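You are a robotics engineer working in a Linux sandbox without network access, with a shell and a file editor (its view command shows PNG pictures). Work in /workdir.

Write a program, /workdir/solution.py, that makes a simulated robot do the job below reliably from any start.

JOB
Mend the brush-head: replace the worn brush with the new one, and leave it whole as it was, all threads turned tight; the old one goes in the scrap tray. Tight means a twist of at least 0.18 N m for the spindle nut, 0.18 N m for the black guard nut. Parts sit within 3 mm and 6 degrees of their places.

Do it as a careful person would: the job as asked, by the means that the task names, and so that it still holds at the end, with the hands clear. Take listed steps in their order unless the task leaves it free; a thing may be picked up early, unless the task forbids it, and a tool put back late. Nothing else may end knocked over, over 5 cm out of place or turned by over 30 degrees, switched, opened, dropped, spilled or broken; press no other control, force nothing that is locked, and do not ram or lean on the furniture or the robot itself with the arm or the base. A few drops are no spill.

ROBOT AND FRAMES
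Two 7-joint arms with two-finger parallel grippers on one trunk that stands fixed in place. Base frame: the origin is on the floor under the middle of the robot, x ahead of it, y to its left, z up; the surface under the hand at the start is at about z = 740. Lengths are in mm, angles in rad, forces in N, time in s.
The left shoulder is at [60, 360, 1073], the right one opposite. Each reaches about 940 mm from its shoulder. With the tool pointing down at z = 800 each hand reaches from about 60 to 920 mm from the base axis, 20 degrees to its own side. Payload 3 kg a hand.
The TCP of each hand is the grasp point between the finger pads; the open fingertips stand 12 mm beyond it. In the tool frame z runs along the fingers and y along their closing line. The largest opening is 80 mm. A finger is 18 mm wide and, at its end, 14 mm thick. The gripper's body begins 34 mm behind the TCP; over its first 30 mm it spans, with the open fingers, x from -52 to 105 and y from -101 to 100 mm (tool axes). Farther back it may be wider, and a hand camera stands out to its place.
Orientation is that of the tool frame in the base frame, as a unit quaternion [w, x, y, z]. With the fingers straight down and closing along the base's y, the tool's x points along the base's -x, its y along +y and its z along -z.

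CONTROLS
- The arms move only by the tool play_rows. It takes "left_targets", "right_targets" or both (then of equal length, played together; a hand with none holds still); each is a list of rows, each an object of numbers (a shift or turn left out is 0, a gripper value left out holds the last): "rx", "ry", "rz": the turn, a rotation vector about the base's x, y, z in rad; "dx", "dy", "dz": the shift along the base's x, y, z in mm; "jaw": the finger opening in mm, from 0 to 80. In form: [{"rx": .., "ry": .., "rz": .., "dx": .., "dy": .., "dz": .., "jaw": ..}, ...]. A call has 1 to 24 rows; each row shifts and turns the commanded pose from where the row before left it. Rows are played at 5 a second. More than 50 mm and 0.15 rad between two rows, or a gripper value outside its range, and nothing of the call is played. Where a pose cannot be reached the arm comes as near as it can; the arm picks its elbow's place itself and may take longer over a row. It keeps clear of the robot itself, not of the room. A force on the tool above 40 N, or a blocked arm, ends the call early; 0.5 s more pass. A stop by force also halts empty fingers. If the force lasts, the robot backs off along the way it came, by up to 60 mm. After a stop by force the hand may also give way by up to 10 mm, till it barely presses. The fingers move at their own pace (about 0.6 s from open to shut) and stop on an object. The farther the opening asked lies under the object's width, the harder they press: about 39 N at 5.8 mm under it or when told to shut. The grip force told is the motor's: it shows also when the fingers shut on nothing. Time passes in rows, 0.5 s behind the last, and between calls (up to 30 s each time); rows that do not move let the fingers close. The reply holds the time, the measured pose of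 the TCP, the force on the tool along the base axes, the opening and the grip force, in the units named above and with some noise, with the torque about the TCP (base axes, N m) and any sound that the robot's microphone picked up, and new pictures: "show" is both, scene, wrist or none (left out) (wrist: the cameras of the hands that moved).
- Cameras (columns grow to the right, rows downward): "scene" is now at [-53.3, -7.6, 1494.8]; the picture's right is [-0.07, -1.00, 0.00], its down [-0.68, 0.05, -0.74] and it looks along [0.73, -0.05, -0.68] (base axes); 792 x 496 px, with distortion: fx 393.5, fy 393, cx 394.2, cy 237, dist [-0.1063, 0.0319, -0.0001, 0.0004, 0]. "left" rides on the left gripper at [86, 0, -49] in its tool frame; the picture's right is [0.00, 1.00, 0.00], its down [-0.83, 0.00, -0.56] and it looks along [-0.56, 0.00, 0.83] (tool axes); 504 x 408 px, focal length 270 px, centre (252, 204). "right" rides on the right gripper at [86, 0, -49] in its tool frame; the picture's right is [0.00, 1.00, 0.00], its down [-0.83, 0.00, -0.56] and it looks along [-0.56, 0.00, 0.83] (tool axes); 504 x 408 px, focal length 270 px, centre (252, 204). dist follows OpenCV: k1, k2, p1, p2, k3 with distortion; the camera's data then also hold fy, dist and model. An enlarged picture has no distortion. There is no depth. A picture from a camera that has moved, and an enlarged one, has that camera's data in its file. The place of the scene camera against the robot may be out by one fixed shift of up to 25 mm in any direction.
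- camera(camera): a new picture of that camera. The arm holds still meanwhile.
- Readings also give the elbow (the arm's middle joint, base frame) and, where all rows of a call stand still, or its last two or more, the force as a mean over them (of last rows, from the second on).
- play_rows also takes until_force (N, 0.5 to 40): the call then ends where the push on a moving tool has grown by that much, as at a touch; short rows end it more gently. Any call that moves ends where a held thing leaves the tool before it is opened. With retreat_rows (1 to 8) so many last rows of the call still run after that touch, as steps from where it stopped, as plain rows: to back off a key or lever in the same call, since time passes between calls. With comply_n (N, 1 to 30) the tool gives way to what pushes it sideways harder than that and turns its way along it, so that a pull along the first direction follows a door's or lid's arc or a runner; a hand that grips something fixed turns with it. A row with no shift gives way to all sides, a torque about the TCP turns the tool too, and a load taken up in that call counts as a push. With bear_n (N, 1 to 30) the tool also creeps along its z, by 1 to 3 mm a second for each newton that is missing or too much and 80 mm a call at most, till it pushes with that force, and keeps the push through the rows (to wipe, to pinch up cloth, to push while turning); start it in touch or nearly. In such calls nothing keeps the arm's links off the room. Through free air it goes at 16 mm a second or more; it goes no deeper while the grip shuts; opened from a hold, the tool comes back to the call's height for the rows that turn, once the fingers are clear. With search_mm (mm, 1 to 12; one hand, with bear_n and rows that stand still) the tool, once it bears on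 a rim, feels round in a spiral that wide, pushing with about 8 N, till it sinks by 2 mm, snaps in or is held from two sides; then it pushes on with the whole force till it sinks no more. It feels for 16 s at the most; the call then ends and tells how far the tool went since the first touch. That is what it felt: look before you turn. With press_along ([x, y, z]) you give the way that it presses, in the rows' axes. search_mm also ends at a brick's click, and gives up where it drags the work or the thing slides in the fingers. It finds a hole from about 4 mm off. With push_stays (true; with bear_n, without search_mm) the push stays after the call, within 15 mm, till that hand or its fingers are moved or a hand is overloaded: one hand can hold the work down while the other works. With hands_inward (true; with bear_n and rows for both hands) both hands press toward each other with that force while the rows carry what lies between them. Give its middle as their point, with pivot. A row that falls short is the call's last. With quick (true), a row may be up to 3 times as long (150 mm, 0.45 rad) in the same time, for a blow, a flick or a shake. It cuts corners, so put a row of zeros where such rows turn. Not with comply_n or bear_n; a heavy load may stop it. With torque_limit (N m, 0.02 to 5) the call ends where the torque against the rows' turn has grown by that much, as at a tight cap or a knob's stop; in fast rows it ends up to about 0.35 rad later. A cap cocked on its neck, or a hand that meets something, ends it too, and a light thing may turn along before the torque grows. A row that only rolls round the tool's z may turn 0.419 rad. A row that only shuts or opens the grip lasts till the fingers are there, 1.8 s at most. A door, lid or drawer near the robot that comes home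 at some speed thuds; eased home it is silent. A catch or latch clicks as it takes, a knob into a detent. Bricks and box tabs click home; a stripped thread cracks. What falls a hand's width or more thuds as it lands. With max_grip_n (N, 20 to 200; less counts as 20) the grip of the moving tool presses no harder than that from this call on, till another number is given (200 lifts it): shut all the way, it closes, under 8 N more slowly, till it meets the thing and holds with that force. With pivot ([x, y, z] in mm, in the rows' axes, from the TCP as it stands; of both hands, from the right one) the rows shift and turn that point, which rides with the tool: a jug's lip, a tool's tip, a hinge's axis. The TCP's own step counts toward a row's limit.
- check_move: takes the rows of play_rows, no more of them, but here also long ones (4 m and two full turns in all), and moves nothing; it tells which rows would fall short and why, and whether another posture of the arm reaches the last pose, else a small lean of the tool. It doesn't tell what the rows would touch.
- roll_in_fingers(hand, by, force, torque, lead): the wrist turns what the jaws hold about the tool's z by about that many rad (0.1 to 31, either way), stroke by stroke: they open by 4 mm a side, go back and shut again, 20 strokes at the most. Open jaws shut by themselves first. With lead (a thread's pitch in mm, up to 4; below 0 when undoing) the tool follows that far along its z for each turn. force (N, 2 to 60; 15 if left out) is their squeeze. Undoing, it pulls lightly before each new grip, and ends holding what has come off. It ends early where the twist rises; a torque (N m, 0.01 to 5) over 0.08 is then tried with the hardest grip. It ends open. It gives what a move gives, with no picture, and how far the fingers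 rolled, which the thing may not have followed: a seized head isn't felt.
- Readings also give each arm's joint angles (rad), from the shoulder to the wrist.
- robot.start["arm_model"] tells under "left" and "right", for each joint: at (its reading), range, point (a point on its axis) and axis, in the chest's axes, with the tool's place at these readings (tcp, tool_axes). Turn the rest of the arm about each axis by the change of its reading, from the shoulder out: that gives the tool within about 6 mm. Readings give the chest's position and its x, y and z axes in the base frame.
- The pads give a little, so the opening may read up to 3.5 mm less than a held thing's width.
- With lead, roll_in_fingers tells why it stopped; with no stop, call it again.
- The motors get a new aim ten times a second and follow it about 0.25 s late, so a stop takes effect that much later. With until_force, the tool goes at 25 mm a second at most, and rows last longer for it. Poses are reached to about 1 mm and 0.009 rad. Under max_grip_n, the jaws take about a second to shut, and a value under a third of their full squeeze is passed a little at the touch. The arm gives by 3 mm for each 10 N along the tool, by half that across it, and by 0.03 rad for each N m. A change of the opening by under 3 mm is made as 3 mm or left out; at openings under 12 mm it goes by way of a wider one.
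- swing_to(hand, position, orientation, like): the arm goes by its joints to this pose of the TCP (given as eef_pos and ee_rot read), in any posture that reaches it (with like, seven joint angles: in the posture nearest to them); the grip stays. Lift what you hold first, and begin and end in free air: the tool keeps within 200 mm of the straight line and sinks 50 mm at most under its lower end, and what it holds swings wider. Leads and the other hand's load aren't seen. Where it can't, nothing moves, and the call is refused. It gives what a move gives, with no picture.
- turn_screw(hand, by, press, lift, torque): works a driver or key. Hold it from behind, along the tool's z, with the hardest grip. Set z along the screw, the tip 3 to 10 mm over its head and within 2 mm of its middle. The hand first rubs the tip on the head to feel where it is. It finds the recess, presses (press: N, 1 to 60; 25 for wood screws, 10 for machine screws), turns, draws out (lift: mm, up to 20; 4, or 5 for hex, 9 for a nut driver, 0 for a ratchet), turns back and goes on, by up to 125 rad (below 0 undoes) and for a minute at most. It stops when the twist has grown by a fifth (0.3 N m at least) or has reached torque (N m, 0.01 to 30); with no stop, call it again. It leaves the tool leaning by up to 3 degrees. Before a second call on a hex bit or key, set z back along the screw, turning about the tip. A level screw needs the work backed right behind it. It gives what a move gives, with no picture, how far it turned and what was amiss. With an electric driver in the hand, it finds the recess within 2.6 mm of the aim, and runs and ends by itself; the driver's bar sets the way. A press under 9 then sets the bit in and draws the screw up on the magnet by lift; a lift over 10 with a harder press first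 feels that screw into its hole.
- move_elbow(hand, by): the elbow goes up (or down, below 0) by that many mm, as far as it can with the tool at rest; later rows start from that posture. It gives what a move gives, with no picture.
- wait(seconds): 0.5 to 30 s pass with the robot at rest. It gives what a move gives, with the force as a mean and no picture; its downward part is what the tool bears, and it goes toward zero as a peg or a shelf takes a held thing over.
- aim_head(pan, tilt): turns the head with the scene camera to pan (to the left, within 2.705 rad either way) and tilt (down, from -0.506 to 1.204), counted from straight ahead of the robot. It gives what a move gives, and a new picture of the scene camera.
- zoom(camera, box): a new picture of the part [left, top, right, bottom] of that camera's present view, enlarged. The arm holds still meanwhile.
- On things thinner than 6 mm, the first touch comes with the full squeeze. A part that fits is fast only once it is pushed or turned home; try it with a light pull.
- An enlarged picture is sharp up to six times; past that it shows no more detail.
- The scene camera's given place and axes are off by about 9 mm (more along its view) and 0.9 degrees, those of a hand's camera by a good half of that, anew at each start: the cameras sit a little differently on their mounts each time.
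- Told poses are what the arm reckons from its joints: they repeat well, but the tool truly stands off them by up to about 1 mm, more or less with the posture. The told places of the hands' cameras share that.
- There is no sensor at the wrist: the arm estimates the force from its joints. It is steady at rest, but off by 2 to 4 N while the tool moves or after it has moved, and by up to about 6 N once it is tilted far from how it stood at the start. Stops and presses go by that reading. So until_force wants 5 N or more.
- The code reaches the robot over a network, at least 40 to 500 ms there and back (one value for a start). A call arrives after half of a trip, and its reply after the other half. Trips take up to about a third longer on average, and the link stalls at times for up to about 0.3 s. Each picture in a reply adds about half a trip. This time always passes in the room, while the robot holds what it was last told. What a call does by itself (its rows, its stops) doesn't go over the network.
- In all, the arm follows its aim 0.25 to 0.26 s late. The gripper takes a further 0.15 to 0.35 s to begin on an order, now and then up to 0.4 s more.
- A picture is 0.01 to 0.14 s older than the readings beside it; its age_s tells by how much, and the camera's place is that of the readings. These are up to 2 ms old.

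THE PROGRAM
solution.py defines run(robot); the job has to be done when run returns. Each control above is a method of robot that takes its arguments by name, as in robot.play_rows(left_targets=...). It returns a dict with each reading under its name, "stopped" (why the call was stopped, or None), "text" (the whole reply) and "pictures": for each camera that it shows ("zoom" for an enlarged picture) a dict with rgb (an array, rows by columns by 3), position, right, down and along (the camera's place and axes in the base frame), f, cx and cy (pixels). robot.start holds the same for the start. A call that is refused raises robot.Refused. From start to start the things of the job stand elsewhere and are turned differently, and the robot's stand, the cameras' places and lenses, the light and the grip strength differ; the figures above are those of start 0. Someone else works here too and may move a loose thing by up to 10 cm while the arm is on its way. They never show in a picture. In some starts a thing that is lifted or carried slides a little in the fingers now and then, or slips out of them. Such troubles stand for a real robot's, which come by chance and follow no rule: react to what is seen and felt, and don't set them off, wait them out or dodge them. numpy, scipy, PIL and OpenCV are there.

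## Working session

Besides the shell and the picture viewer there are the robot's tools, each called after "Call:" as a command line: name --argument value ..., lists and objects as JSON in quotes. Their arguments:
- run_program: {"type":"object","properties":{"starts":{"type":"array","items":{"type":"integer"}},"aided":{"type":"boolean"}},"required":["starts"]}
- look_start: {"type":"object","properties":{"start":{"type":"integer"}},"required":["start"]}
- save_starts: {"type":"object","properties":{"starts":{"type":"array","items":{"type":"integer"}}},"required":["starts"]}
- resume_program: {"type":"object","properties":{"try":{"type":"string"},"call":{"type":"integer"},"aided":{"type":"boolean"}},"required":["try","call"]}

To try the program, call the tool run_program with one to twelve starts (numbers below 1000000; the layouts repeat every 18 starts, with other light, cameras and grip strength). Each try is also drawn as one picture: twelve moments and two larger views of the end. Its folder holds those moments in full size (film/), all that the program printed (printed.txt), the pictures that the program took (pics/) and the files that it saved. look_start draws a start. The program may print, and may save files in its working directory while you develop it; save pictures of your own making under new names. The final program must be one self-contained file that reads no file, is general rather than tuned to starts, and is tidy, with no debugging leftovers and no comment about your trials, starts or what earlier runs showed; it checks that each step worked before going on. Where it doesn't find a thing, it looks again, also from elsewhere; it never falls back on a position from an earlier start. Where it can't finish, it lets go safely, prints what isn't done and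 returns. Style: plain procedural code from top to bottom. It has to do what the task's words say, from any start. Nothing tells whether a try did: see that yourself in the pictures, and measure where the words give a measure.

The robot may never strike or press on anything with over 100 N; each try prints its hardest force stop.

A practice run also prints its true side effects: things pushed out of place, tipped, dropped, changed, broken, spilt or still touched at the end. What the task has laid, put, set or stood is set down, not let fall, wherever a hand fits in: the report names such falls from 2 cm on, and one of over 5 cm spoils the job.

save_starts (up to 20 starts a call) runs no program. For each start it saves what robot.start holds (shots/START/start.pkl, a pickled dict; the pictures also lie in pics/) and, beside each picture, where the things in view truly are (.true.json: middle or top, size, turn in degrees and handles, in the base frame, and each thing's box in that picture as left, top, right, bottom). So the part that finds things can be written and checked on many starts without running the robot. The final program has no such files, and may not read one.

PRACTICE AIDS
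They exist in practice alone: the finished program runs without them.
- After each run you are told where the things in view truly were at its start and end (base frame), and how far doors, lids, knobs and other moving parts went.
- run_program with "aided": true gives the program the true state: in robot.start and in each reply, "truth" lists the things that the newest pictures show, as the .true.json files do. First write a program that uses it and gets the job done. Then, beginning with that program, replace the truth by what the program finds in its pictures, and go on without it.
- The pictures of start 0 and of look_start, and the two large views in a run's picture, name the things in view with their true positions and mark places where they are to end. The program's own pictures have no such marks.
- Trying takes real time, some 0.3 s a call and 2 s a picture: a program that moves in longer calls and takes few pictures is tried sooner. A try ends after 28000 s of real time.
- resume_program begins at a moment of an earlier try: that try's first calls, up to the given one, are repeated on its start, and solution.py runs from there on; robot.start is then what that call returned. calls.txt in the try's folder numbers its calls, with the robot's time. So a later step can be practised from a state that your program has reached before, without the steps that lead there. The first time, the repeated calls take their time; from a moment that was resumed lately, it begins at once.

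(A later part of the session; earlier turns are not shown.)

```bash
cd /workdir; sed -n 520,1060p dev/main.py
```

```text
def learn_tint(hand):
    """Takes the grey mat in front of the head as the measure of this camera's colour cast."""
    strip = flatten(look(hand), to_base(S.head[hand], (0, -70, MAT_H)), 50, 5.0)[np.r_[0:22, 79:101], 44:57]
    strip = strip[strip.min(-1) > 0]
    if len(strip) > 50:
        S.tint[hand] = S.tint[hand] * np.median(strip / strip[:, 1:2], axis=0)
    dbg("tint", hand, S.tint[hand], len(strip))  #D


def find_head():
    """Finds the green brush in the scene picture, then the pair of black nuts with a hand's camera."""
    nut = PARTS["left nut"]
    for pan, tilt in ((None, None), (0.0, 0.75), (0.4, 0.8), (-0.4, 0.8)):
        reply = S.robot.camera(camera="scene") if pan is None else S.robot.aim_head(pan=pan, tilt=tilt)
        rough = blob_in_scene(reply["pictures"]["scene"], "green", 100)
        dbg("rough", rough, true("green"))  #D
        if rough is None:
            continue
        hand = nearer_hand(rough)
        S.head[hand] = np.r_[rough[:2], TABLE_Z, 0.0]
        for u, v in ((0, -10), (40, -60), (-40, 30)):
            travel(hand, within(hand, to_base(S.head[hand], (u, v, 295)), 760), 0.0, gap=80)
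            learn_tint(hand)
            score, middle, direction = best_pair(look(hand), to_base(S.head[hand], (0, 0, nut.seat[2])), 90, nut)
            dbg("pair", score, middle, np.degrees(wrap(direction + np.pi / 2, np.pi)))  #D
            if score > 0.3:
                head = np.r_[middle - UP * nut.seat[2], wrap(direction + np.pi / 2, np.pi)]
                S.head = {name: head.copy() for name in SIDE}
                return hand
    raise NotFound("the brush-head was not found")


def sight_marks(view, head, reach):
    """The base's screws and the seated black nuts that a picture shows, as (place, pixel)."""
    marks = [(place, SCREW_RINGS, 0.5) for place in SCREWS]
    marks += [(PARTS[name].seat, PARTS[name].rings, 0.3) for name in ("left nut", "right nut") if name in S.seated]
    sightings = []
    for place, rings, least in marks:
        score, point = best_match(view, to_base(head, place), reach, 0.5, rings)
        pixel = project(view, sharpen(view, point, rings))
        if score > least and np.all(np.abs(pixel - view.middle) < view.middle - 8):
            sightings.append((place, pixel))
    return sightings


def fit_sightings(hand, pictures, sightings, head_slack, mount_slack):
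    """Fits the head's pose and the camera's mount to the sightings. Returns each sighting's miss in pixels."""
    start = np.r_[S.head[hand], S.mount[hand]]
    slack = np.r_[head_slack, mount_slack]

    def misses(change):
        values = start + change * slack
        views = [corrected(picture, values[4:]) for picture in pictures]
        return np.array([project(view, to_base(values[:4], place)) - pixel
                         for view, seen in zip(views, sightings) for place, pixel in seen]).reshape(-1, 2)

    change = np.zeros(10)
    for loss, scale in (("soft_l1", 1.0), ("cauchy", 0.7)):
        change = least_squares(lambda x: np.r_[misses(x).ravel(), 0.3 * x], change, loss=loss, f_scale=scale).x
    values = start + change * slack
    S.head[hand], S.mount[hand] = values[:4], values[4:]
    return np.linalg.norm(misses(change), axis=1)


def calibrate(hand):
    """Looks at the head from several sides, to learn where it stands and how this hand's camera sits."""
    side = SIDE[hand]
    poses = [(20, -50, 270, 0, 0), (40, 0, 215, 0, 0), (78, 0, 212, 90, 0), (40, 0, 215, 180, 0),
             (60, -10, 215, 170, 45), (0, -10, 245, 175, 45)]
    spares = [(0, -30, 230, 30, 0), (60, -30, 225, 135, 0), (20, -70, 215, 160, 45)]
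    head_slack, mount_slack = [10, 10, 5, 0.05], [6, 6, 8, 0.01, 0.01, 0.01]
    pictures, sightings = [], []
    for u, v, h, yaw, lean in poses + spares:
        head = S.head[hand]
        point = within(hand, to_base(head, (side * u, v, h)), 830 if lean else 785)
        travel(hand, point, head[3] + side * np.radians(yaw), np.radians(lean), gap=80)
        if not pictures:
            learn_tint(hand)
        pictures.append(photograph(hand))
        sightings.append(sight_marks(corrected(pictures[-1], S.mount[hand]), head, 20))
        misses = fit_sightings(hand, pictures, sightings, head_slack, mount_slack)
        if len(pictures) >= len(poses):
            sightings = [sight_marks(corrected(picture, S.mount[hand]), S.head[hand], 3) for picture in pictures]
            misses = fit_sightings(hand, pictures, sightings, head_slack, mount_slack)
            dbg("CAL", hand, [len(s) for s in sightings], S.head[hand], np.degrees(S.head[hand][3]).round(2), S.mount[hand] * [1, 1, 1, 1000, 1000, 1000], np.sqrt(np.mean(misses ** 2)).round(2), misses.max().round(1), true("green"))  #D
            if np.sum(misses < 1.2) >= 15:
                return
    raise Setback(f"the {hand} camera does not see the head clearly")


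def refresh_head(hand, picture):
    """Follows small shifts of the head. Tells whether the picture showed enough of it."""
    before = S.head[hand].copy()
    for reach, least in ((3, 2), (15, 3)):
        seen = sight_marks(corrected(picture, S.mount[hand]), before, reach)
        misses = fit_sightings(hand, [picture], [seen], [reach, reach, 0, reach / 600], np.zeros(6))
        dbg("refresh", hand, (S.head[hand] - before) * [1, 1, 1, 78], misses.round(1))  #D
        if np.sum(misses < 1.5) >= least:
            return True
        S.head[hand] = before.copy()
    return False


def check_head(hand, point, yaw, lean, gap=None):
    """Goes to a pose over the head and takes its bearings anew, from farther back if need be."""
    travel(hand, point, yaw, lean, gap)
    picture = photograph(hand)
    if not refresh_head(hand, picture):
        for u, v in ((0, -40), (SIDE[hand] * 50, -110)):
            travel(hand, to_base(S.head[hand], (u, v, 250)), yaw, lean)
            if refresh_head(hand, photograph(hand)):
                break
        else:
            raise Setback("the head's screws are not to be seen")
    return picture


# ---------------------------------------------------------------- finding loose things

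def spot(hand, name, reach):
    """Looks for a part that lies flat near its known place and notes where it is. Tells whether it was seen."""
    part, near, view = PARTS[name], S.loose[name].top, look(hand)
    if name == "guard":
        score, point, yaw = best_pair(view, near, reach, part)
        known = yaw_of(S.loose[name].axes)
        point, yaw = on_level(view, point, near[2]), known + wrap(yaw - known, np.pi)
    else:
        score, point = best_match(view, near, reach, 0.5, part.rings, part.paint)
        point, yaw = sharpen(view, point, part.rings), 0.0
    dbg("spot", name, round(float(score), 2), point - near, to_head(S.head[hand], point), np.degrees(yaw).round(1), true(name), point)  #D
    seen = score > (0.2 if np.linalg.norm(point - near) < 4 else 0.35)
    if seen:
        S.loose[name] = upright(point, yaw)
    return seen


def survey_poses(first):
    """Poses from which the hands' cameras see a point and then the whole bench, the nearer parts first."""
    def pose(hand, place, turn):
        point = within(hand, to_base(S.head[hand], (*place, 270)), 770)
        yaw = S.head[hand][3] + SIDE[hand] * np.radians(turn)
        return hand, point, yaw, point + turn_z(yaw) @ [80.0, 0, 0]

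    stops = [(30, -200, 0), (240, -90, 0), (260, -240, 0), (130, 30, 180), (100, -150, 180), (330, 0, 180),
             (480, -180, 0), (60, 90, 90), (300, -220, 180)]
    poses = [pose(hand, (SIDE[hand] * u, v), turn) for hand in SIDE for u, v, turn in stops]
    hand = nearer_hand(first)
    above = pose(hand, to_head(S.head[hand], first)[:2] - [0, 10], 0)
    return [above] + sorted(poses, key=lambda found: np.linalg.norm((found[3] - first)[:2]))


def spot_tray(view, hand, near):
    """The middle of the yellow tray's rim, if the picture shows all of it."""
    near = np.r_[near[:2], S.head[hand][2] + TRAY_RIM_H]
    mask = coloured(flatten(view, near, 125, 2.0), "yellow").astype(np.uint8)
    mask = cv2.morphologyEx(cv2.morphologyEx(mask, cv2.MORPH_OPEN, np.ones((2, 2))), cv2.MORPH_CLOSE, np.ones((5, 5)))
    for contour in cv2.findContours(mask, cv2.RETR_EXTERNAL, cv2.CHAIN_APPROX_SIMPLE)[0]:
        middle, size, _ = cv2.minAreaRect(contour)
        if 2 * min(size) > 115 and 2 * max(size) < 160:
            dbg("tray", to_head(S.head[hand], near + np.r_[(np.array(middle) - 125) * 2, 0]), size)  #D
            return near + np.r_[(np.array(middle) - 125) * 2, 0]
    return None


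def find_tray():
    for hand, point, yaw, middle in survey_poses(to_base(S.head["right"], (240, -60, 0))):
        travel(hand, point, yaw, gap=80)
        S.tray = spot_tray(look(hand), hand, middle)
        if S.tray is not None:
            return
    raise NotFound("the scrap tray was not found")


# ---------------------------------------------------------------- finding a part however it lies

def edges_of(name):
    """Samples of a part's edges about its middle: points, tangents and the normals of the faces that meet there."""
    part = PARTS[name]
    radial = np.array([turn_z(angle)[:, 0] for angle in np.arange(16) * np.pi / 8])
    samples = []

    def add(points, outward, depth, facing, convex=True):
        face = UP * facing
        points = points + UP * (part.tall / 2 - depth)
        samples.append(np.broadcast_arrays(points, np.cross(UP, outward), face, outward if convex else face))

    for depth, facing in ((0, 1), (part.tall, -1)):
        for u in (-POST_U, POST_U) if name == "guard" else (0,):
            add(radial * part.rings[0][0] + [u, 0, 0], radial, depth, facing, False)
        for radius, *ends in part.drums:
            add(radial * (radius - 0.3), radial, ends[facing < 0], facing)
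            if radius > 40:
                add(radial * 22, radial, ends[facing < 0], facing, False)
        for sign in (-1, 1) if name == "guard" else ():
            along, across = sign * np.eye(3)[:2]
            add(np.linspace(-90, 90, 16)[:, None] * along + 24 * across, across, depth, facing)
            add(np.linspace(-20, 20, 8)[:, None] * across + 95 * along, along, depth, facing)
            add(np.linspace(-45, 45, 16)[:, None] * along + (22 + 2 * facing) * across, across, -8, 1, facing > 0)
    if part.thread:         # the lines of its knurl
        samples.append(np.broadcast_arrays(radial * (part.radius - 0.3) + UP * 2, UP, radial, radial))
    return np.concatenate(samples, axis=1).astype(np.float32)


def outline(name, pose):
    """Points on the edges of a part that has this pose."""
    return pose.top + (edges_of(name)[0] - UP * PARTS[name].tall / 2) @ pose.axes.T


def evidence(view, name, near, blur):
    """A picture blurred by so many mm at a point: its scale, and per pixel the edge there and the part's colour."""
    scale = min(1.0, 1.2 * np.linalg.norm(near - view.centre) / (view.f * blur))
    image = cv2.resize(view.rgb, None, fx=scale, fy=scale, interpolation=cv2.INTER_AREA)
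    strength, doubled = edges_in(image)
    colour = painted(image, PARTS[name].paint[0]) & ~(coloured(image, "mat") & (image.min(-1) < 180))
    return scale, np.dstack([doubled / (cv2.dilate(strength, np.ones((3, 3))) + 0.025)[..., None], colour])


def agreement(name, edges, views, fields, middles, turns):
    """For each of many poses: the length of the part's visible edges, and how much of them and its colour shows."""
    points, tangents, faces, flanks = edges
    body = 0.72 * points[np.hypot(*points[:, :2].T) > 0.9 * PARTS[name].radius]
    shown = total = colour = 0.0
    for view, (scale, field) in zip(views, fields):
        def sample(local):
            pixels = ((view.middle + view.f * local[..., :2] / local[..., 2:] + 0.5) * scale - 0.5).astype(np.float32)
            return np.moveaxis(cv2.remap(field, pixels, None, cv2.INTER_LINEAR), -1, 0)

        eye = np.einsum("nij,ni->nj", turns, view.centre - middles).astype(np.float32)[:, None]
        rays = eye - points
        visible = np.maximum((rays * faces).sum(2), (rays * flanks).sum(2)) > 0
        for radius, *ends in PARTS[name].drums:
            a, b = [np.maximum(0, (PARTS[name].tall / 2 - depth - points[:, 2]) / rays[..., 2]) for depth in ends]
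            nearest = -(rays * points)[..., :2].sum(2) / (rays[..., :2] ** 2).sum(2)
            nearest = np.clip(nearest, np.minimum(a, b), np.maximum(a, b))[..., None]
            visible &= (a == b) | (np.linalg.norm((points + nearest * rays)[..., :2], axis=2) > radius - 0.5)
        to_camera = (turns.transpose(0, 2, 1) @ view.axes).astype(np.float32)
        local, along = -rays @ to_camera, tangents @ to_camera
        x, y = np.moveaxis(along[..., :2] - local[..., :2] / local[..., 2:] * along[..., 2:], -1, 0)
        cosine, sine, _ = sample(local)
        length = np.hypot(x, y) + 1e-6
        shown = shown + (visible * np.maximum((y * y - x * x) * cosine - 2 * x * y * sine, 0) / length).sum(1)
        total = total + (visible * length).sum(1)
        colour = colour + sample((body - eye) @ to_camera)[2].mean(1) / len(views)
    return total, shown / total, colour


def refine(name, views, levels, middles, turns):
    """The best pose that a random search from coarse to fine finds from these starting poses."""
    edges = edges_of(name)
    for blur, fields in levels:
        for _ in range(2):
            length, score, colour = agreement(name, edges, views, fields, middles, turns)
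            merits = length * (score * np.minimum(1, 0.4 + 0.8 * colour) - 0.25)
            kept = np.repeat(np.argsort(-merits)[:25], 12)
            best = SimpleNamespace(merit=merits[kept[0]], quality=(score * colour)[kept[0]],
                                   middle=middles[kept[0]], axes=turns[kept[0]])
            steps = blur * S.random.normal(0, 1, (2, 300, 3)) * np.tile(np.linspace(0, 1, 12), 25)[:, None]
            middles = middles[kept] + steps[0]
            levers = np.sqrt((edges[0] ** 2).sum(1).mean() - (edges[0] ** 2).mean(0))
            turns = turns[kept] @ Rotation.from_rotvec(steps[1] / levers).as_matrix()
    return best


def fit_pose(name, views, near):
    """The pose near a point that best explains the pictures; the part may lie either way up or on its side."""
    part, random, count = PARTS[name], S.random, 2000
    levels = [(blur, [evidence(view, name, near, blur) for view in views])
              for blur in np.geomspace(max(2.5, edges_of(name)[0].max() / 9), 0.4, 7)]
    fits = []
    for tilt in (0, 0.3, np.pi / 2, np.pi):
        turns = Rotation.from_euler("ZX", np.c_[random.uniform(-np.pi, np.pi, count), np.full(count, tilt)])
        turns = (Rotation.from_rotvec(random.normal(0, 0.15, (count, 3))) * turns).as_matrix()
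        middles = near + random.normal(0, [3 + part.radius / 5, 3 + part.radius / 5, 12], (count, 3))
        middles += turns[:, :, 0] * random.uniform(-80, 80, (count, 1)) * (name == "guard")
        fits.append(refine(name, views, levels, middles, turns))
    for first, flip in product((2, 3, 3), (1, -1)):
        rough = max(fits, key=lambda fit: fit.merit)
        wobble = random.normal(0, [0.2, 0.05, 0.03] if name == "guard" else 0.25, (2 * count, 3))
        turns = rough.axes * [1, flip, flip] @ Rotation.from_rotvec(wobble).as_matrix()
        middles = rough.middle + random.normal(0, [3, 3, 5], wobble.shape)
        fits.append(refine(name, views, levels[first:], middles, turns))
    S.fits = [(round(float(f.merit)), round(float(np.degrees(np.arccos(f.axes[2, 2]))))) for f in fits]  #D
    return max(fits, key=lambda fit: fit.merit * (1.2 if fit.axes[2, 2] < 0 else 1))    # undersides show fewer edges


def is_plausible(hand, name, fit):
    """Tells whether a fit lies over the bench, where neither the base nor another part is."""
    for other, pose in other_parts(hand, name).items():
        x, y, z = (fit.middle - pose.top) @ pose.axes
        if np.hypot(x, y) < 12 and -PARTS[other].tall < z < 0:
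            return False
    u, v, h = to_head(S.head[hand], fit.middle)
    return h > (BASE_H if abs(u) < 100 and abs(v) < 50 else -3)


def suspects(hand, name, view, middle):
    """Places at which a picture shows something of the part's size and colour, the likeliest first."""
    part, head = PARTS[name], S.head[hand]
    cell, rings, paint = part.radius / 6, [(0.97 * part.radius, 0)], (*part.paint[:2], 0)
    levels = [(np.r_[middle[:2], head[2] + MAT_H + 0.7 * part.tall], 240, 1.0)]
    levels += [(to_base(head, (0, 0, height)), 110, 0.9) for height in (70, 115, 160)]
    found = []
    for near, reach, weight in levels:
        for score, point in peaks(match_map(view, near, reach, cell, rings, paint), near, cell, 20):
            u, v, h = to_head(head, point)
            if any(np.linalg.norm(on_level(view, point, pose.top[2] - 5) - pose.top) < 12
                   for other, pose in other_parts(hand, name).items() if other != "guard"):
                score /= 2
            above_fingers = project(view, point)[1] < 1.33 * view.middle[1]
            if score > 0.22 and above_fingers and (abs(v) < 65 if h > 60 else v < 180 or u > 40):
                found.append((np.linalg.norm((point - S.loose[name].top)[:2]) / 1000 - score * weight, point))
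    return [point for _, point in sorted(found, key=lambda entry: entry[0])]


def views_round(hand, name, near):
    """Enlarged pictures of a place from several sides."""
    size = 125 if name == "guard" else 1.3 * PARTS[name].radius + 25
    views = []
    for turn in (-50, 20, 90, 160):
        yaw = bearing(hand, near) + SIDE[hand] * np.radians(turn)
        point = np.r_[near[:2], max(travel_level(hand), near[2] + 40 + size)] - turn_z(yaw) @ [30.0, 0, 0]
        travel(hand, within(hand, point, 780), yaw, gap=80)
        axes = measured_axes(hand)
        camera = corrected(S.robot.start["pictures"][hand], np.zeros(6))
        camera.centre, camera.axes = tcp(hand) + axes @ S.rig[hand].centre, axes @ S.rig[hand].axes
        pixel = project(camera, near)
        half = camera.f * size / ((near - camera.centre) @ camera.axes[:, 2])
        if np.all(np.abs(pixel - camera.middle) < camera.middle - half / 3):
            box = np.r_[np.maximum(pixel - half, 0), np.minimum(pixel + half, camera.rgb.shape[1::-1])]
            views.append(look(hand, [int(edge) for edge in box]))
    return views


def note_pose(name, fit):
    """Enters a fitted part as seated or loose."""
    part, hand, axes = PARTS[name], fit.hand, fit.axes
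    if name != "guard":
        axis = axes[:, 2] * (np.sign(axes[2, 2]) if name == "spacer" else 1)
        axes = Rotation.from_euler("ZY", [np.arctan2(axis[1], axis[0]), np.arccos(np.clip(axis[2], -1, 1))]).as_matrix()
    elif axes[:, 0] @ S.loose[name].axes[:, 0] < 0:     # its ends look alike: take the nearer way round
        axes = axes * [-1, -1, 1]
    top = fit.middle + axes[:, 2] * part.tall / 2
    *aside, rise = top - seat(hand, name)
    off_seat = np.hypot(*aside) + POST_U * skew(hand, name, axes)
    S.loose[name] = upright(top, yaw_of(axes))
    if axes[2, 2] > 0.99 and lies_flat(name):
        top[2] = floor_under(hand, top)[2] + part.tall
    elif axes[2, 2] > 0.99 and off_seat < 4 and rise < 2.5 + (part.thread[1] if part.thread else 0):
        del S.loose[name]
        S.seated[name] = max(rise, 0.0) if part.thread else 0.0
    elif axes[2, 2] < 0.997:
        S.loose[name].axes = axes


def examine(name, near):
    """Looks closely at a place and fits the part there. Returns the fit, or None if it makes no sense."""
    for _ in range(2):
        hand = nearer_hand(near)
        views = views_round(hand, name, near)
        if len(views) < 2:
            return None
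        fit = fit_pose(name, views, near)
        record(hand, name, views, near, fit)  #D
        if fit.quality < 0.2 or np.linalg.norm(fit.middle - near) < 20:
            break
        near = fit.middle
    fit.hand = hand
    return fit if is_plausible(hand, name, fit) else None


def locate(name):
    """Searches for a loose part, beginning where it was last known to be, and finds out how it lies."""
    tried, doubtful = [], []
    for hand, point, yaw, middle in survey_poses(S.loose[name].top):
        travel(hand, point, yaw, gap=80)
        places = suspects(hand, name, look(hand), middle)
        dbg("suspects", name, [to_head(S.head[hand], p).round() for p in places[:4]], true(name))  #D
        for place in places[:3 if len(tried) < 8 else 1]:
            if all(np.linalg.norm(place - other) > 15 for other in tried):
                tried.append(place)
                fit = examine(name, place)
                if fit and fit.quality > 0.27:
                    return note_pose(name, fit)
                if fit and fit.quality > 0.2:
                    doubtful.append(fit)
    if not doubtful:
        raise NotFound(f"the {name} was not found")
    note_pose(name, max(doubtful, key=lambda fit: fit.quality))


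# ---------------------------------------------------------------- choosing a grasp

def fill(boxes):
    """Points that fill boxes given as (low x, high x, low y, high y, low z, high z)."""
    grids = [np.meshgrid(*[np.linspace(low, high, int((high - low) / 9) + 2) for low, high in np.reshape(box, (3, 2))])
             for box in boxes]
    return np.vstack([np.stack(grid, -1).reshape(-1, 3) for grid in grids])


# The gripper's body, its camera and the wrist, in the tool's frame.
GRIPPER = fill([(-24, 24, -102, 102, -50, -34), (-32, 32, -104, 104, -130, -50), (-52, -24, -18, 18, -100, -40),
                (24, 105, -18, 18, -100, -36), (-52, 52, -90, 90, -260, -110)])


def obstacles(hand, name):
    """Everything but the named part, as upright blocks (u, v, half length, half width, top, turn)."""
    head = S.head[hand]
    blocks = [(0, 0, 900, 900, 0, 0), (0, MAT_FRONT_V + 150, 360, 150, MAT_H, 0), (0, 0, 108, 58, BASE_H, 0),
              (0, 0, 6, 6, SPINDLE_H, 0), (POST_U, 0, 6, 6, POST_H, 0), (-POST_U, 0, 6, 6, POST_H, 0)]
    blocks += [(u, v, 13, 13, 24, 0) for u in (-104, 104) for v in (-54, 54)]       # the stops at the base's corners
    blocks += [(-190, 270, 220, 100, 265, 0)]                                       # the leaflet
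    if S.tray is not None:
        u, v, _ = to_head(head, S.tray)
        blocks += [(u + shift, v, 3, 65, TRAY_RIM_H, 0) for shift in (-63, 63)]
        blocks += [(u, v + shift, 65, 3, TRAY_RIM_H, 0) for shift in (-63, 63)]
    for other, pose in other_parts(hand, name).items():
        u, v, top = to_head(head, pose.top)
        if other == "guard":
            turn = yaw_of(pose.axes) - head[3] + np.pi / 2
            blocks.append((u, v, 95, 24, top, turn))
            blocks += [(u - rib * np.sin(turn), v + rib * np.cos(turn), 49, 2, top + 8, turn) for rib in (-22, 22)]
        for radius, depth, _ in PARTS[other].drums:
            if radius > 20:
                blocks += [(u, v, 0.95 * radius, 0.4 * radius, top - depth, k * np.pi / 4) for k in range(4)]
            elif depth == 0:
                blocks.append((u, v, radius, radius, top, 0))
    return blocks


def distance_to(block, places):
    """How far the nearest of these places is from a block; inside it, how deep, below zero."""
    u, v, length, width, height, turn = block
    local = (places - [u, v, 0]) @ turn_z(turn)
    gaps = np.c_[np.abs(local[:, :2]) - [length, width], local[:, 2] - height]
    return (np.linalg.norm(np.maximum(gaps, 0), axis=1) + np.minimum(gaps.max(1), 0)).min()


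def clearance(hand, name, point, axes, gap, foot):
    """How far, up to 8 mm, the open gripper stays from other things; its fingers may come down to the part's foot."""
    head = S.head[hand]
    fingers = fill([(-9, 9, gap / 2, gap / 2 + 15, -34, 12), (-9, 9, -gap / 2 - 15, -gap / 2, -34, 12)])
    points = to_head(head, point + np.vstack([fingers, GRIPPER]) @ axes.T)
    least = 8.0
    for block in obstacles(hand, name):
        height = block[4]
        low = points if head[2] + height > foot + 3 else points[len(fingers):]
        low = low[low[:, 2] < height + least]
        if len(low):
            least = min(least, distance_to(block, low))
    return least


def finger_depth(lean):
    """How far under the TCP the fingers' lowest corners are."""
    return 12 * np.cos(lean) + 9 * abs(np.sin(lean))


def grip_point(name, top, lean):
    """Where the TCP goes to take an upright part."""
    return top + UP * (finger_depth(lean) - PARTS[name].sink)


def wrist_allows(hand, point, yaw, lean):
    """Keeps the last joint off its ends and a slanted tool well off the line of the forearm."""
    angle = np.degrees(SIDE[hand] * (yaw - bearing(hand, point)))
    most = 162 - 0.12 * max(0, 650 - span(hand, point)) if lean > 0.1 else 180
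    return -90 <= angle <= most and span(hand, point) > 250 and in_reach(hand, point, yaw, lean)


def easy_yaw(hand, lean):
    return S.head[hand][3] + SIDE[hand] * (np.pi if lean > 0.1 else np.pi / 2)


def righting(name, top, axis, lean):
    """For a part with this top and axis in the tool's frame: the lean that sets it down best, and the tilt left.

    A part let go with that tilt topples the right way up, or, if it is a nut, at least onto its side.
    """
    wanted = wrap(np.arctan2(axis[0], -axis[2]) - 0.35) + 0.35
    best = np.clip(wanted, BACKWARD, np.radians(90 if top[0] < -12 else 62))
    left = abs(wanted - best)
    return (best, left) if left < np.radians(104 if PARTS[name].radius < 20 else 73) else (lean, np.pi)


def grasps(hand, name, leans, shifts):
    """The ways in which a hand may close on a loose part as it lies, each with its merit."""
    part, pose = PARTS[name], S.loose[name]
    axis = pose.axes[:, 2]
    foot = outline(name, pose)[:, 2].min()
    on_side = abs(axis[2]) < 0.6
    if on_side and name == "guard":
        return
    if on_side:
        normal = pose.axes[:, 0] * np.sign(pose.axes[2, 0])
        crown, sink = pose.top - axis * 5 + normal * part.radius, part.radius + 8
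    elif axis[2] > 0:
        normal, crown, sink = axis, pose.top, part.sink
    else:
        normal, crown, sink = -axis, pose.top - axis * part.tall, np.clip(part.tall - 2, 8, 13)
    for lean, shift in product(leans, shifts if name == "guard" or axis[2] < -0.6 else [0]):
        width, gap = part.width, part.gap + 4
        bite = sink + (8 if name == "guard" and axis[2] > 0 and abs(shift) < 45 else 0)      # with the guard's ribs
        if name != "guard" and axis[2] < 0.6:
            width = 2 * np.sqrt(part.radius ** 2 - max(0, abs(shift) - 8) ** 2)
            gap = min(80, 2 * part.radius + 12)
        liked = easy_yaw(hand, lean)
        for yaw in (yaw_of(pose.axes) + np.pi * np.arange(-2, 3) if on_side or name == "guard"
                    else liked + np.radians(np.arange(-270, 271, 10))):
            _, y, z = normal @ turn_z(yaw)
            bank = np.arctan2(-y, z)
            axes = tool_axes(yaw, lean, bank)
            slant = np.arctan2(axes[:, 0] @ normal, -axes[:, 2] @ normal)
            point = crown + normal * (finger_depth(slant) - sink) + np.cross(normal, axes[:, 1]) * shift
            if -0.6 < slant < 1.0 and wrist_allows(hand, point, yaw, lean):
                room = clearance(hand, name, point, axes, gap, foot)
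                left = righting(name, (pose.top - point) @ axes, axis @ axes, lean)[1]
                failures = sum(np.linalg.norm(point - old.point) < 15 and abs(wrap(yaw - old.yaw, np.pi)) < 0.5
                               and abs(lean - old.lean) < 0.3 for old in S.failed)
                swaps_ends = name == "guard" and axis[2] > 0 > SIDE[hand] * np.cos(yaw - yaw_of(pose.axes))
                merit = (room - 5 * (left + failures + swaps_ends + (bite < 6)) - 1.5 * abs(yaw - liked)
                         - 2 * abs(slant) - 3 * abs(bank) - abs(shift) / 50 - span(hand, point) / 300)
                yield SimpleNamespace(hand=hand, point=point, yaw=yaw, lean=lean, bank=bank, normal=normal,
                                      width=width, gap=gap, bite=bite, room=room, merit=merit)


def best_of(options, least_room):
    """The pose with the most merit that has room enough and that the arm can get to; None if there is none."""
    options = sorted((option for option in options if option.room > least_room), key=lambda option: -option.merit)
    for option in options[:25]:
        if can_travel(option.hand, option.point, option.yaw, option.lean, option.bank):
            dbg("best of", len(options), [o is option for o in options].index(True), option.hand, to_head(S.head[option.hand], option.point), np.degrees([option.yaw, option.lean, option.bank]).round(), "room", round(option.room, 1), "merit", round(option.merit, 1))  #D
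            return option
    dbg("none of", len(options))  #D
    return None


def work_pose(hand, name):
    """Yaw and lean with which this hand meets the part's seat."""
    yaw, lean, point = S.head[hand][3], PARTS[name].lean, seat(hand, name)
```

```bash
cd /workdir; sed -n 1060,1615p dev/main.py
```

```text
    yaw, lean, point = S.head[hand][3], PARTS[name].lean, seat(hand, name)
    if lean:
        return yaw + SIDE[hand] * np.pi, lean
    if name == "guard":
        return yaw + SIDE[hand] * np.pi / 2, 0.0
    return yaw, 0.0 if in_reach(hand, point + UP * 45, yaw, 0.0) else OUTREACH


def stroke_ends(hand, name, lean):
    """The yaws between which the wrist turns a nut; the second is the farther anticlockwise."""
    middle = bearing(hand, seat(hand, name))
    if lean:
        return middle - np.pi / 3, middle + np.pi / 3
    middle += SIDE[hand] * np.pi / 4
    return middle - 0.75 * np.pi, middle + 0.75 * np.pi


# ---------------------------------------------------------------- taking and setting down

def place_in_hand(hand, name, picture):
    """Where the held part's bore is against the TCP, in axes that turn with the yaw; None if not seen."""
    part, axes = PARTS[name], measured_axes(hand)
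    frame = turn_z(yaw_of(axes))
    expected = tcp(hand) - grip_point(name, np.zeros(3), S.aim[hand].lean) - frame[:, 0] * POST_U * (name == "guard")
    view = corrected(dict(picture, position=tcp(hand) + axes @ S.rig[hand].centre), S.mount[hand])
    score, point = best_match(view, expected, 10, 0.4, part.rings[:2])
    dbg("in hand", name, round(float(score), 2), (sharpen(view, point, part.rings) - expected) @ frame, reading(hand, "width"), true(name), tcp(hand))  #D
    return (sharpen(view, point, part.rings) - expected) @ frame if score > 0.2 else None


def close_on(hand, name, point, width=None, slack=3.0):
    """Lowers the open fingers round a part, to within the slack of the point, and grips it."""
    if feel_to(hand, point):
        if tcp(hand)[2] > point[2] + 3 and feel_to(hand, point, 9) and tcp(hand)[2] > point[2] + slack:
            raise Setback(f"something is in the way of the {name}")
        play(hand, rows_to(hand, tcp(hand) + UP * 1.2))
    grip(hand, name, width)


def lift(hand, point):
    """Raises the held part without dragging along what it may catch on."""
    if all(feel_to(hand, point, 10, step=5) for _ in range(3)):
        abandon(f"the {S.held.name} is caught", S.held.width + 14)


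def resting(floor, yaw, lean):
    """The TCP and the held part's pose when the part just rests on the floor with its middle over this point."""
    name, tool = S.held.name, tool_axes(yaw, lean)
    axes = tool @ S.held.axes
    top = floor - UP * (edges_of(name)[0] @ axes[2]).min() + axes[:, 2] * PARTS[name].tall / 2
    return top - tool @ S.held.top, SimpleNamespace(top=top, axes=axes)


def set_down(floor, yaw, lean):
    """Carries the held part to a place, lowers it until it rests there, lets go and draws the hand away."""
    hand, name = S.held.hand, S.held.name
    point, pose = resting(floor, yaw, lean)
    askew = pose.axes[2, 2] < 0.99
    travel(hand, point + UP * (40 if askew else 20), yaw, lean)
    if not feel_to(hand, point - UP * 20):
        raise Setback(f"the {name} found nothing to rest on")
    if tcp(hand)[2] > point[2] + 3:
        feel_to(hand, point - UP * 20, 8)
    dbg("set down", name, tcp(hand) - point, true(name))  #D
    S.loose[name] = pose
    let_go(hand, S.held.width + 13)
    away = rows_to(hand, S.aim[hand].point + turn_z(yaw) @ [45.0, 0, 5.0], step=5) if lean > 1.3 else []
    move(hand, away + rows_to(hand, S.aim[hand].point + UP * 55, step=10 if askew else 25))


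def park():
    """Sets the held part down in front of the head and sees how it lies.

    A part that is held askew goes to the mat's edge, over which the tool can lean farther to right it.
    """
    hand, name = S.held.hand, S.held.name
    lean, left = righting(name, S.held.top, S.held.axes[:, 2], S.aim[hand].lean)
    at_edge = left > 0.1 or lean > SLANT + 0.1
    places = [PARTS[name].spare]
    if at_edge:
        places = [(SIDE[hand] * u, MAT_FRONT_V + max(25, 1.4 * PARTS[name].radius)) for u in (190, 250, 310)]
    options = []
    for place, turn in product(places, np.radians(np.arange(-270, 271, 10))):
        floor, yaw = floor_under(hand, to_base(S.head[hand], (*place, 0))), easy_yaw(hand, lean) + turn
        point, pose = resting(floor, yaw, lean)
        if wrist_allows(hand, point, yaw, lean):
            room = clearance(hand, name, point, tool_axes(yaw, lean), min(80, S.held.width + 13), floor[2])
            merit = room - 2 * abs(turn) - (0 if at_edge else 30 * skew(hand, name, pose.axes))
            options.append(SimpleNamespace(hand=hand, point=point, yaw=yaw, lean=lean, bank=0.0, floor=floor,
                                           room=room, merit=merit))
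    option = best_of(options, -15)
    if option is None:
        feel_to(hand, floor_under(hand, tcp(hand)), step=5)
        abandon(f"the {name} had to be set down on the spot", S.held.width + 14)
    set_down(option.floor, option.yaw, lean)
    if not (lies_flat(name) and spot(hand, name, 30)):
        locate(name)


def freest_way(hand, name):
    """The short level shift that takes a loose part farthest from other things; a guard on edge goes sideways."""
    head, pose = S.head[hand], S.loose[name]
    body = outline(name, pose)
    walls = [block for block in obstacles(hand, name) if head[2] + block[4] > body[:, 2].min() + 3]
    angles = head[3] + np.arange(12) * np.pi / 6
    if name == "guard" and abs(pose.axes[2, 1]) > 0.8:
        angles = np.arctan2(*pose.axes[1::-1, 2]) + np.array([0, np.pi])

    def freedom(way):
        stops = [to_head(head, body + way * share) for share in (0.3, 0.6, 1.0)]
        return sum(min(distance_to(block, places) for block in walls) for places in stops) - way[0] / 3

    return max((35 * turn_z(angle)[:, 0] for angle in angles), key=freedom)


def drag(name):
    """Presses the shut fingers on a part that cannot be gripped as it lies and draws it into the open."""
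    pose, options = S.loose[name], []
    body = outline(name, pose)
    crown = pose.top if pose.axes[2, 2] > 0.8 else np.r_[body.mean(0)[:2], body[:, 2].max()]
    for hand, lean, turn in product(SIDE, (0.0, SLANT / 2, SLANT), np.radians(np.arange(-270, 271, 10))):
        yaw = easy_yaw(hand, lean) + turn
        axes = tool_axes(yaw, lean)
        point = crown - axes @ [-9.0 if lean else 0.0, 0.0, 12.0]
        if wrist_allows(hand, point, yaw, lean):
            room = clearance(hand, name, point, axes, 0, body[:, 2].min())
            options.append(SimpleNamespace(hand=hand, point=point, yaw=yaw, lean=lean, bank=0.0, room=room,
                                           merit=room - abs(turn) - 3 * lean))
    option = best_of(options, -3)
    if option is None:
        raise Setback(f"the {name} lies where no hand can get at it")
    hand = option.hand
    travel(hand, option.point + UP * 30, option.yaw, option.lean, gap=0)
    if feel_to(hand, option.point - UP * 6) and tcp(hand)[2] < option.point[2] + 10:
        rows = rows_to(hand, S.aim[hand].point + freest_way(hand, name), step=3)
        play(hand, [{"dz": 0}] * 4 + rows, bear_n=7, press_along=[0, 0, -1])
        adopt_pose(hand)
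    dbg("dragged", name, tcp(hand) - option.point, reading(hand, "ft_force"), true(name))  #D
    move(hand, rows_to(hand, S.aim[hand].point + UP * 40, step=20))
    locate(name)


def rescue(name):
    """Takes a part that lies awkwardly in whatever way is open, and parks it as nearly upright as can be.

    Where no way is open, or two have just failed, the part is dragged instead.
    """
    leans = (0.0, np.radians(-30), BACKWARD, OUTREACH, np.radians(25), SLANT)
    grasp = best_of([grasp for hand in SIDE for grasp in grasps(hand, name, leans, PARTS[name].shifts)], -3)
    if grasp is not None:
        S.failed.append(grasp)
    if grasp is None or len(S.failed) % 3 == 0:
        return drag(name)
    hand = grasp.hand
    travel(hand, grasp.point + grasp.normal * 30, grasp.yaw, grasp.lean, grasp.gap, grasp.bank)
    close_on(hand, name, grasp.point, grasp.width, max(3.0, grasp.bite - 4.5))
    dbg("rescue", name, reading(hand, "width"), round(grasp.width, 1), tcp(hand) - grasp.point, true(name))  #D
    hold(hand, name, S.loose[name])
    u, v, h = to_head(S.head[hand], grasp.point)
    lift(hand, S.aim[hand].point + UP * (max(15, 180 - h) if abs(u) < 110 and abs(v) < 70 else 15))
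    S.failed.clear()
    park()


def pick(grasp, name):
    """Looks at a flat part from close by and takes it. Tells whether it still lay where it was thought to."""
    hand, yaw, lean = grasp.hand, grasp.yaw, grasp.lean
    travel(hand, grasp.point + UP * 50, yaw, lean, gap=grasp.gap + 20)
    if not spot(hand, name, 30):
        locate(name)
        return False
    pose = S.loose[name]
    point = grip_point(name, pose.top, lean)
    swing = wrap(yaw_of(pose.axes) - yaw, np.pi) if name == "guard" else 0.0
    if np.linalg.norm(point - grasp.point) > 8 or abs(swing) > 0.15:
        return False
    move(hand, [{"jaw": float(grasp.gap)}] + rows_to(hand, point + UP * 30, yaw + swing))
    close_on(hand, name, point)
    for across in yaw + SIDE[hand] * np.pi / 2 * np.array([-1, 1]) if name != "guard" and lean == 0 else ():
        room = clearance(hand, name, point, tool_axes(across, lean), grasp.gap, pose.top[2] - PARTS[name].tall)
        if wrist_allows(hand, point, across, lean) and room > 2:        # a second grip, crosswise, centres it
            move(hand, [{"jaw": float(grasp.gap)}] + rows_to(hand, point + UP * 25)
                 + rows_to(hand, yaw=across, roll=0.4) + rows_to(hand, point + UP * 15))
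            close_on(hand, name, point)
            break
    hold(hand, name, pose)
    S.held.seen = place_in_hand(hand, name, photograph(hand))
    return True


def fetch(hand, name, lean):
    """Gets a loose part into this hand with this lean; from an awkward place it is first brought to the front."""
    for _ in range(8):
        grasp = best_of(grasps(hand, name, [lean], [0]), 2) if lies_flat(name) else None
        if grasp is None:
            rescue(name)
        elif pick(grasp, name):
            return
        if name in S.seated:
            break
    raise Setback(f"the {name} could not be picked up")


# ---------------------------------------------------------------- threads

def comes_off(hand):
    """Pulls lightly on the gripped nut and tells whether it followed."""
    start, height = S.aim[hand].point, tcp(hand)[2]
    play(hand, rows_to(hand, start + UP * 4.5))
    dbg("pull", tcp(hand)[2] - height, reading(hand, "ft_force"))  #D
    if tcp(hand)[2] - height > 2.2:
        return True
    play(hand, rows_to(hand, start))
    return False


def regrip(hand, name, point, yaw):
    """Lets go of a nut, turns back above the guard's ribs and grips it again."""
    let_go(hand, PARTS[name].gap)
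    lift = UP * (8 if PARTS[name].seat[0] else 0)
    rows = rows_to(hand, point + lift) + rows_to(hand, yaw=yaw, roll=0.41) + rows_to(hand, point)
    if not play(hand, rows):
        if S.reply["stopped"]:
            raise Setback(f"the fingers met something beside the {name}")
        play(hand, rows_to(hand, point))
    grip(hand, name)


def unscrew(hand, name, lean):
    """Turns the gripped nut anticlockwise, stroke by stroke, until it is free in the fingers."""
    pitch, free = PARTS[name].thread
    first, last = stroke_ends(hand, name, lean)
    low = grip_point(name, seat(hand, name), lean)
    turns = S.seated[name] / pitch
    while turns < 14:
        start = S.aim[hand].yaw
        point = low + UP * min(free, pitch * (turns + (last - start) / (2 * np.pi)))
        play(hand, rows_to(hand, point, last, roll=0.41))
        turns += max(0.1, (S.aim[hand].yaw - start) / (2 * np.pi))
        S.seated[name] = min(free, turns * pitch)
        if turns * pitch > free - 0.8 and comes_off(hand):
            dbg("free after", turns)  #D
            return
        regrip(hand, name, point, first)
    raise Setback(f"the {name} does not come off")


def tighten(hand):
    """Turns on in small steps while the twist builds up, and returns the twist reached.

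    The reading is noisy and has an offset, so three are averaged and counted from what the empty hand reads.
    """
    twists, offset = [], np.median(S.idle_twists[hand][-16:])
    for _ in range(10):
        play(hand, rows_to(hand, yaw=S.aim[hand].yaw - 0.04))
        twists.append(reading(hand, "wrist_torque")[2] - offset)
        dbg("twist", round(twists[-1], 2), true(S.name))  #D
        if len(twists) >= 3 and not 0.12 < np.mean(twists[-3:]) < TIGHT_NM:
            break
    return np.mean(twists[-3:])


def screw_down(hand, name, lean):
    """Turns the gripped nut, which rests on its thread, clockwise until it is tight."""
    pitch, free = PARTS[name].thread
    last, first = stroke_ends(hand, name, lean)
    low = np.r_[S.aim[hand].point[:2], grip_point(name, seat(hand, name), lean)[2]]
    play(hand, rows_to(hand, S.aim[hand].point - UP))
    rise, turns, tested = S.seated[name], 0.0, False
    for _ in range(50 if lean else 22):
        start = S.aim[hand].yaw
        left = max(0.0, rise - pitch * (turns + (start - last) / (2 * np.pi)))
        point = low + UP * left
        rows = rows_to(hand, point - UP * 0.7 * (turns < 1), last, roll=0.41 if left > 0.5 else 0.15)
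        finished = play(hand, rows, torque_limit=TIGHT_NM)
        turns += (start - S.aim[hand].yaw) / (2 * np.pi)
        S.seated[name] = max(0.0, rise - pitch * turns)
        if not finished:
            dbg("stop after", turns)  #D
            twist = tighten(hand)
            if twist >= TIGHT_NM:
                dbg("tight after", turns)  #D
                print(f"The {name} is tight: {twist:.2f} N m after {turns:.2f} turns.")
                return
            if S.aim[hand].yaw - last > 0.5 and S.reply["stopped"] is None:
                continue
        if turns > 1.2 and not tested:
            tested = True
            if comes_off(hand):
                lift_off(hand, name, lean)
                raise Setback(f"the {name} did not take the thread")
        regrip(hand, name, point, first)
    raise Setback(f"the {name} does not get tight")


# ---------------------------------------------------------------- steps of the job

def over_shaft(hand, name, point, lean):
    """The TCP straight above a point at which the held part is just clear of its shaft's tip."""
    part = PARTS[name]
    tip = S.head[hand][2] + (POST_H if part.seat[2] > 145 else SPINDLE_H)
    return grip_point(name, np.r_[point[:2], tip + part.tall + 8], lean)


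def grip_on_head(hand, name, stroke_end):
    """Grips a seated part, a nut with the wrist at one end of its stroke. Returns the tool's lean."""
    yaw, lean = work_pose(hand, name)
    over = np.r_[seat(hand, name)[:2], travel_level(hand)]
    check_head(hand, over, S.head[hand][3] if name == "guard" else yaw, lean, gap=80)
    point = grip_point(name, seat(hand, name) + UP * S.seated[name], lean)
    if PARTS[name].thread:
        yaw = stroke_ends(hand, name, lean)[stroke_end]
    travel(hand, over, yaw, lean, gap=PARTS[name].gap)
    move(hand, rows_to(hand, point + UP * 25, step=25))
    close_on(hand, name, point)
    dbg("gripped", name, reading(hand, "width"), tcp(hand) - point, true(name))  #D
    return lean


def lift_off(hand, name, lean):
    """Draws the gripped part off its shaft."""
    aim = S.aim[hand]
    hold(hand, name, upright(aim.point - grip_point(name, np.zeros(3), lean), post_line(hand)))
    lift(hand, over_shaft(hand, name, aim.point, lean))


def take_from_head(hand, name):
    lean = grip_on_head(hand, name, 0)
    if PARTS[name].thread:
        unscrew(hand, name, lean)
    lift_off(hand, name, lean)


def is_parked(name):
    if name in S.seated or not lies_flat(name):
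        return False
    pose = S.loose[name]
    miss = np.linalg.norm(to_head(S.head["right"], pose.top)[:2] - PARTS[name].spare)
    return miss < 20 and skew("right", name, pose.axes) < 0.25


def take_off(name):
    """Brings a part from the head to the place where it waits."""
    for _ in range(6):
        if is_parked(name):
            return
        if name in S.seated:
            take_from_head(nearer_hand(seat("right", name)), name)
            park()
        else:
            rescue(name)
    raise Setback(f"the {name} could not be laid aside")


def scrap(name):
    """Takes the part off the head and sets it down in the tray."""
    hand = nearer_hand(S.tray)
    if name in S.seated:
        take_from_head(hand, name)
    elif S.loose[name].axes[2, 2] < -0.98 and np.linalg.norm((S.loose[name].top - S.tray)[:2]) < 30:
        return
    else:
        fetch(hand, name, SLANT)
    yaw = bearing(hand, S.tray) + SIDE[hand] * np.radians(152)
    travel(hand, np.r_[S.tray[:2], travel_level(hand)] + turn_z(yaw) @ [175.0, 0, 0], yaw, SLANT)
    tray = spot_tray(look(hand), hand, S.tray)
    if tray is None:
        park()
        find_tray()
        raise Setback("the tray was not where it had been")
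    S.tray = tray
    set_down(np.r_[tray[:2], S.head[hand][2] + TRAY_FLOOR_H] + turn_z(yaw) @ [5.0, 0, 0], yaw, SLANT)
    if not spot(hand, name, 20):
        locate(name)
    if name in S.seated or np.linalg.norm((S.loose[name].top - tray)[:2]) > 30:
        raise Setback(f"the {name} is not in the tray")


def insert(hand, name, point, rest_over):
    """Lowers the held part over its shaft to the given TCP point, probing round about where it catches."""
    probes = [(0, 0)] + [(radius, 2 * np.pi * k / count) for radius, count in ((1.4, 6), (2.8, 10))
                         for k in range(count)]
    for radius, angle in probes:
        goal = point + turn_z(angle) @ [radius, 0, 0]
        if radius:
            play(hand, rows_to(hand, S.aim[hand].point + UP * 3))
            play(hand, rows_to(hand, np.r_[goal[:2], S.aim[hand].point[2] + 1.5]))
        for force in (6, 9):
            feel_to(hand, goal - UP * 4, force)
            dbg("insert", name, radius, force, tcp(hand) - point, reading(hand, "ft_force"))  #D
            if tcp(hand)[2] - point[2] < rest_over:
                return
    raise Setback(f"the {name} does not go over its shaft")


def set_on_head(hand, name):
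    """Fetches a loose part and lowers it over its shaft, a nut onto its thread. Returns the tool's lean."""
    part = PARTS[name]
    yaw, lean = work_pose(hand, name)
    over = np.r_[seat(hand, name)[:2], travel_level(hand)]
    if name == "guard":
        check_head(hand, over, S.head[hand][3], lean, gap=80)
    fetch(hand, name, lean)
    if name == "guard":
        travel(hand, over, yaw, lean)
        picture = photograph(hand)
    else:
        picture = check_head(hand, over, yaw, lean)
    offset = place_in_hand(hand, name, picture)
    if offset is None or S.held.seen is None or np.linalg.norm(offset - S.held.seen) > 1.2:
        raise Setback(f"the {name} has shifted in the fingers")
    yaw = work_pose(hand, name)[0]
    if name == "guard":
        yaw += offset[1] / POST_U
        offset[1] = 0
    elif lean <= 0:
        offset[0] = 0           # from so low an angle the camera cannot tell this from a change of height
    if part.thread:
        yaw = stroke_ends(hand, name, lean)[1]
    rise = part.thread[1] if part.thread else 0.0
    point = grip_point(name, seat(hand, name), lean) + UP * rise - turn_z(yaw) @ offset
    travel(hand, np.r_[point[:2], over[2]], yaw, lean)
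    move(hand, rows_to(hand, over_shaft(hand, name, point, lean), step=20))
    insert(hand, name, point, 1.8 if part.thread else 2.7)
    S.held, S.seated[name] = None, rise
    return lean


def sits_home(hand, name):
    """Rises from a part that was just let go and tells whether the camera sees it down on its seat."""
    move(hand, rows_to(hand, S.aim[hand].point + UP * 45, step=20))
    bore = seat(hand, name) - turn_z(S.aim[hand].yaw)[:, 0] * POST_U * (name == "guard")
    score, seen = best_match(look(hand), bore, 10, 0.5, PARTS[name].rings[:2])
    dbg("seated", name, round(float(score), 2), seen - bore, true(name))  #D
    if score < 0.18 or np.linalg.norm(seen - bore) > 2.5 or S.seated[name] > 1:
        del S.seated[name]
        S.loose[name] = upright(seat(hand, name), post_line(hand))
        locate(name)
    return S.seated.get(name, np.inf) < 2


def put_on(name):
    """Sets a part in its place on the head and, if it is a nut, screws it down."""
    part = PARTS[name]
    if name in S.seated and not part.thread:
        return
    hand = nearer_hand(S.loose[name].top if name == "new brush" else seat("right", name))
    lean = grip_on_head(hand, name, 1) if name in S.seated else set_on_head(hand, name)
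    if part.thread:
        screw_down(hand, name, lean)
    let_go(hand, part.gap)
    if not sits_home(hand, name):
        if name in S.seated:
            take_from_head(hand, name)
        raise Setback(f"the {name} did not go down onto its seat")


def make_safe():
    """Sets down whatever is held, lets go of whatever is gripped and takes the hands away."""
    if S.held:
        park()
    for hand in SIDE:
        if reading(hand, "finger_force") > 5:
            let_go(hand, max(reading(hand, "width") + 8, 34))
    for hand in SIDE:
        rest(hand)


def persist(step, name):
    """Does a step; after a setback it sees what has become of the part and tries again."""
    S.name = name; dbg("=====", step.__name__, name)  #D
    setbacks, S.failed = [], []
    while len(setbacks) < ATTEMPTS and sum(isinstance(setback, NotFound) for setback in setbacks) < 2:
        try:
            if setbacks:
                make_safe()
                if name in S.loose:
                    locate(name)
            return step(name)
        except (Setback, S.robot.Refused) as setback:
            print(f"Setback: {setback}.")
            dbg("SETBACK", setback)  #D
            setbacks.append(setback)
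    raise setbacks[-1]


def prepare(name):
    """Finds the head, the tray and the part that is to go in."""
    make_safe()
    first = find_head()
    for hand in (first, OTHER[first]):
        calibrate(hand)
    find_tray()
    S.loose[name] = upright(to_base(S.head["left"], (-240, -50, MAT_H)))
    locate(name)


def record(hand, name, views, near, fit):  #D
    dbg("FIT", name, round(float(fit.quality), 2), to_head(S.head[hand], fit.middle).round(1), "tilt", np.degrees(np.arccos(fit.axes[2, 2])).round(), S.fits, is_plausible(hand, name, fit), fit.middle.round(1), true(name))  #D
    import pickle; pickle.dump(dict(hand=hand, name=name, near=near, truth=S.truth, S={k: getattr(S, k) for k in ("head", "seated", "loose", "tray")}, views=[dict(vars(v), rgb=cv2.imencode(".png", v.rgb.clip(0, 255).round().astype(np.uint8))[1]) for v in views]), open(f"fit{S.calls[0]}.pkl", "wb"))  #D
class Tap:  #D
    def __init__(s, robot): s.r = robot; s.Refused = robot.Refused; s.start = robot.start; s.last = None; s.rng = np.random.default_rng(int(robot.start['pictures']['scene']['rgb'].sum()))  #D
    def __getattr__(s, k):  #D
        def call(**kw):  #D
            S.calls[0] += 1; drop = False  #D
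            if DROP[0] and S.reply['time_s'] > 2700: raise RuntimeError('practice time is up')  #D
            if k == 'play_rows' and S.held and S.held.hand + '_targets' in kw:  #D
                rows = kw[S.held.hand + '_targets']  #D
                if s.last is not S.held: s.last = S.held; s.left = s.rng.uniform(*DROP[1:3]) if s.rng.random() < DROP[0] * (3 if S.held.name == 'guard' else 1) / (1 + sum('INJECT ' + S.held.name in l for l in S.log)) else 1e9  #D
                for i, row in enumerate(rows):  #D
                    s.left -= np.hypot(row.get('dx', 0), row.get('dy', 0)) + DROP[3] * abs(row.get('dz', 0))  #D
                    if s.left < 0:  #D
                        rows = [dict(r) for r in rows[:i + 2]]; rows[max(i - 1, 0)]['jaw'] = float(min(80, S.held.width + 14)); kw[S.held.hand + '_targets'] = rows; drop = True; dbg('INJECT', S.held.name); break  #D
            r = getattr(s.r, k)(**kw)  #D
            if drop: r['stopped'] = 'left the tool (injected)'  #D
            if r.get('truth'): S.truth = r['truth']  #D
            if k == 'check_move' and 'every row' not in r['text']: dbg('check', r['text'][:200])  #D
            return r  #D
        return call  #D


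def run(robot):
    S.calls, S.truth, S.log = [0], [], []  #D
    S.robot, S.reply, S.random = robot, robot.start, np.random.default_rng(0)
    S.robot = Tap(robot)  #D
    S.aim, S.head, S.mount, S.tint, S.rig, S.idle_twists = {}, {}, {}, {}, {}, {}
    S.seated = {name: 0.0 for name in PARTS if name != "new brush"}
    S.loose, S.failed, S.held, S.tray = {}, [], None, None
    for hand in SIDE:
        adopt_pose(hand)
        S.mount[hand], S.tint[hand], S.idle_twists[hand] = np.zeros(6), np.ones(3), []
        camera, axes = corrected(robot.start["pictures"][hand], S.mount[hand]), measured_axes(hand)
        S.rig[hand] = SimpleNamespace(centre=(camera.centre - tcp(hand)) @ axes, axes=axes.T @ camera.axes)
    covers = ["left nut", "right nut", "guard", "spindle nut", "flange", "green brush", "spacer"]
    steps = ([("find the head, the tray and the new brush", prepare, "new brush")]
             + [(f"take off the {name}", take_off, name) for name in covers]
             + [("put the worn brush in the scrap tray", scrap, "worn brush")]
             + [(f"fit the {name}", put_on, name) for name in ["new brush"] + covers[::-1]])
    steps = steps[:STEPS]  #D
    try:
        while steps:
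            persist(*steps[0][1:])
            steps.pop(0)
            if not steps and STEPS < 10: [drag(n) for n in ("left nut", "new brush", "guard")]  #D
    except (Setback, robot.Refused) as trouble:
        print(f"Gave up because {trouble}. Not done: " + "; ".join(step[0] for step in steps) + ".")
    finally: open("log.txt", "w").write("\n".join(S.log))  #D
    for _ in range(3):
        try:
            make_safe()
            break
        except (Setback, robot.Refused) as trouble:
            print(f"The hands are not clear yet: {trouble}.")
    if not steps:
        print("The brush-head is mended.")
    dbg("END"); open("log.txt", "w").write("\n".join(S.log) + "\n")  #D
```

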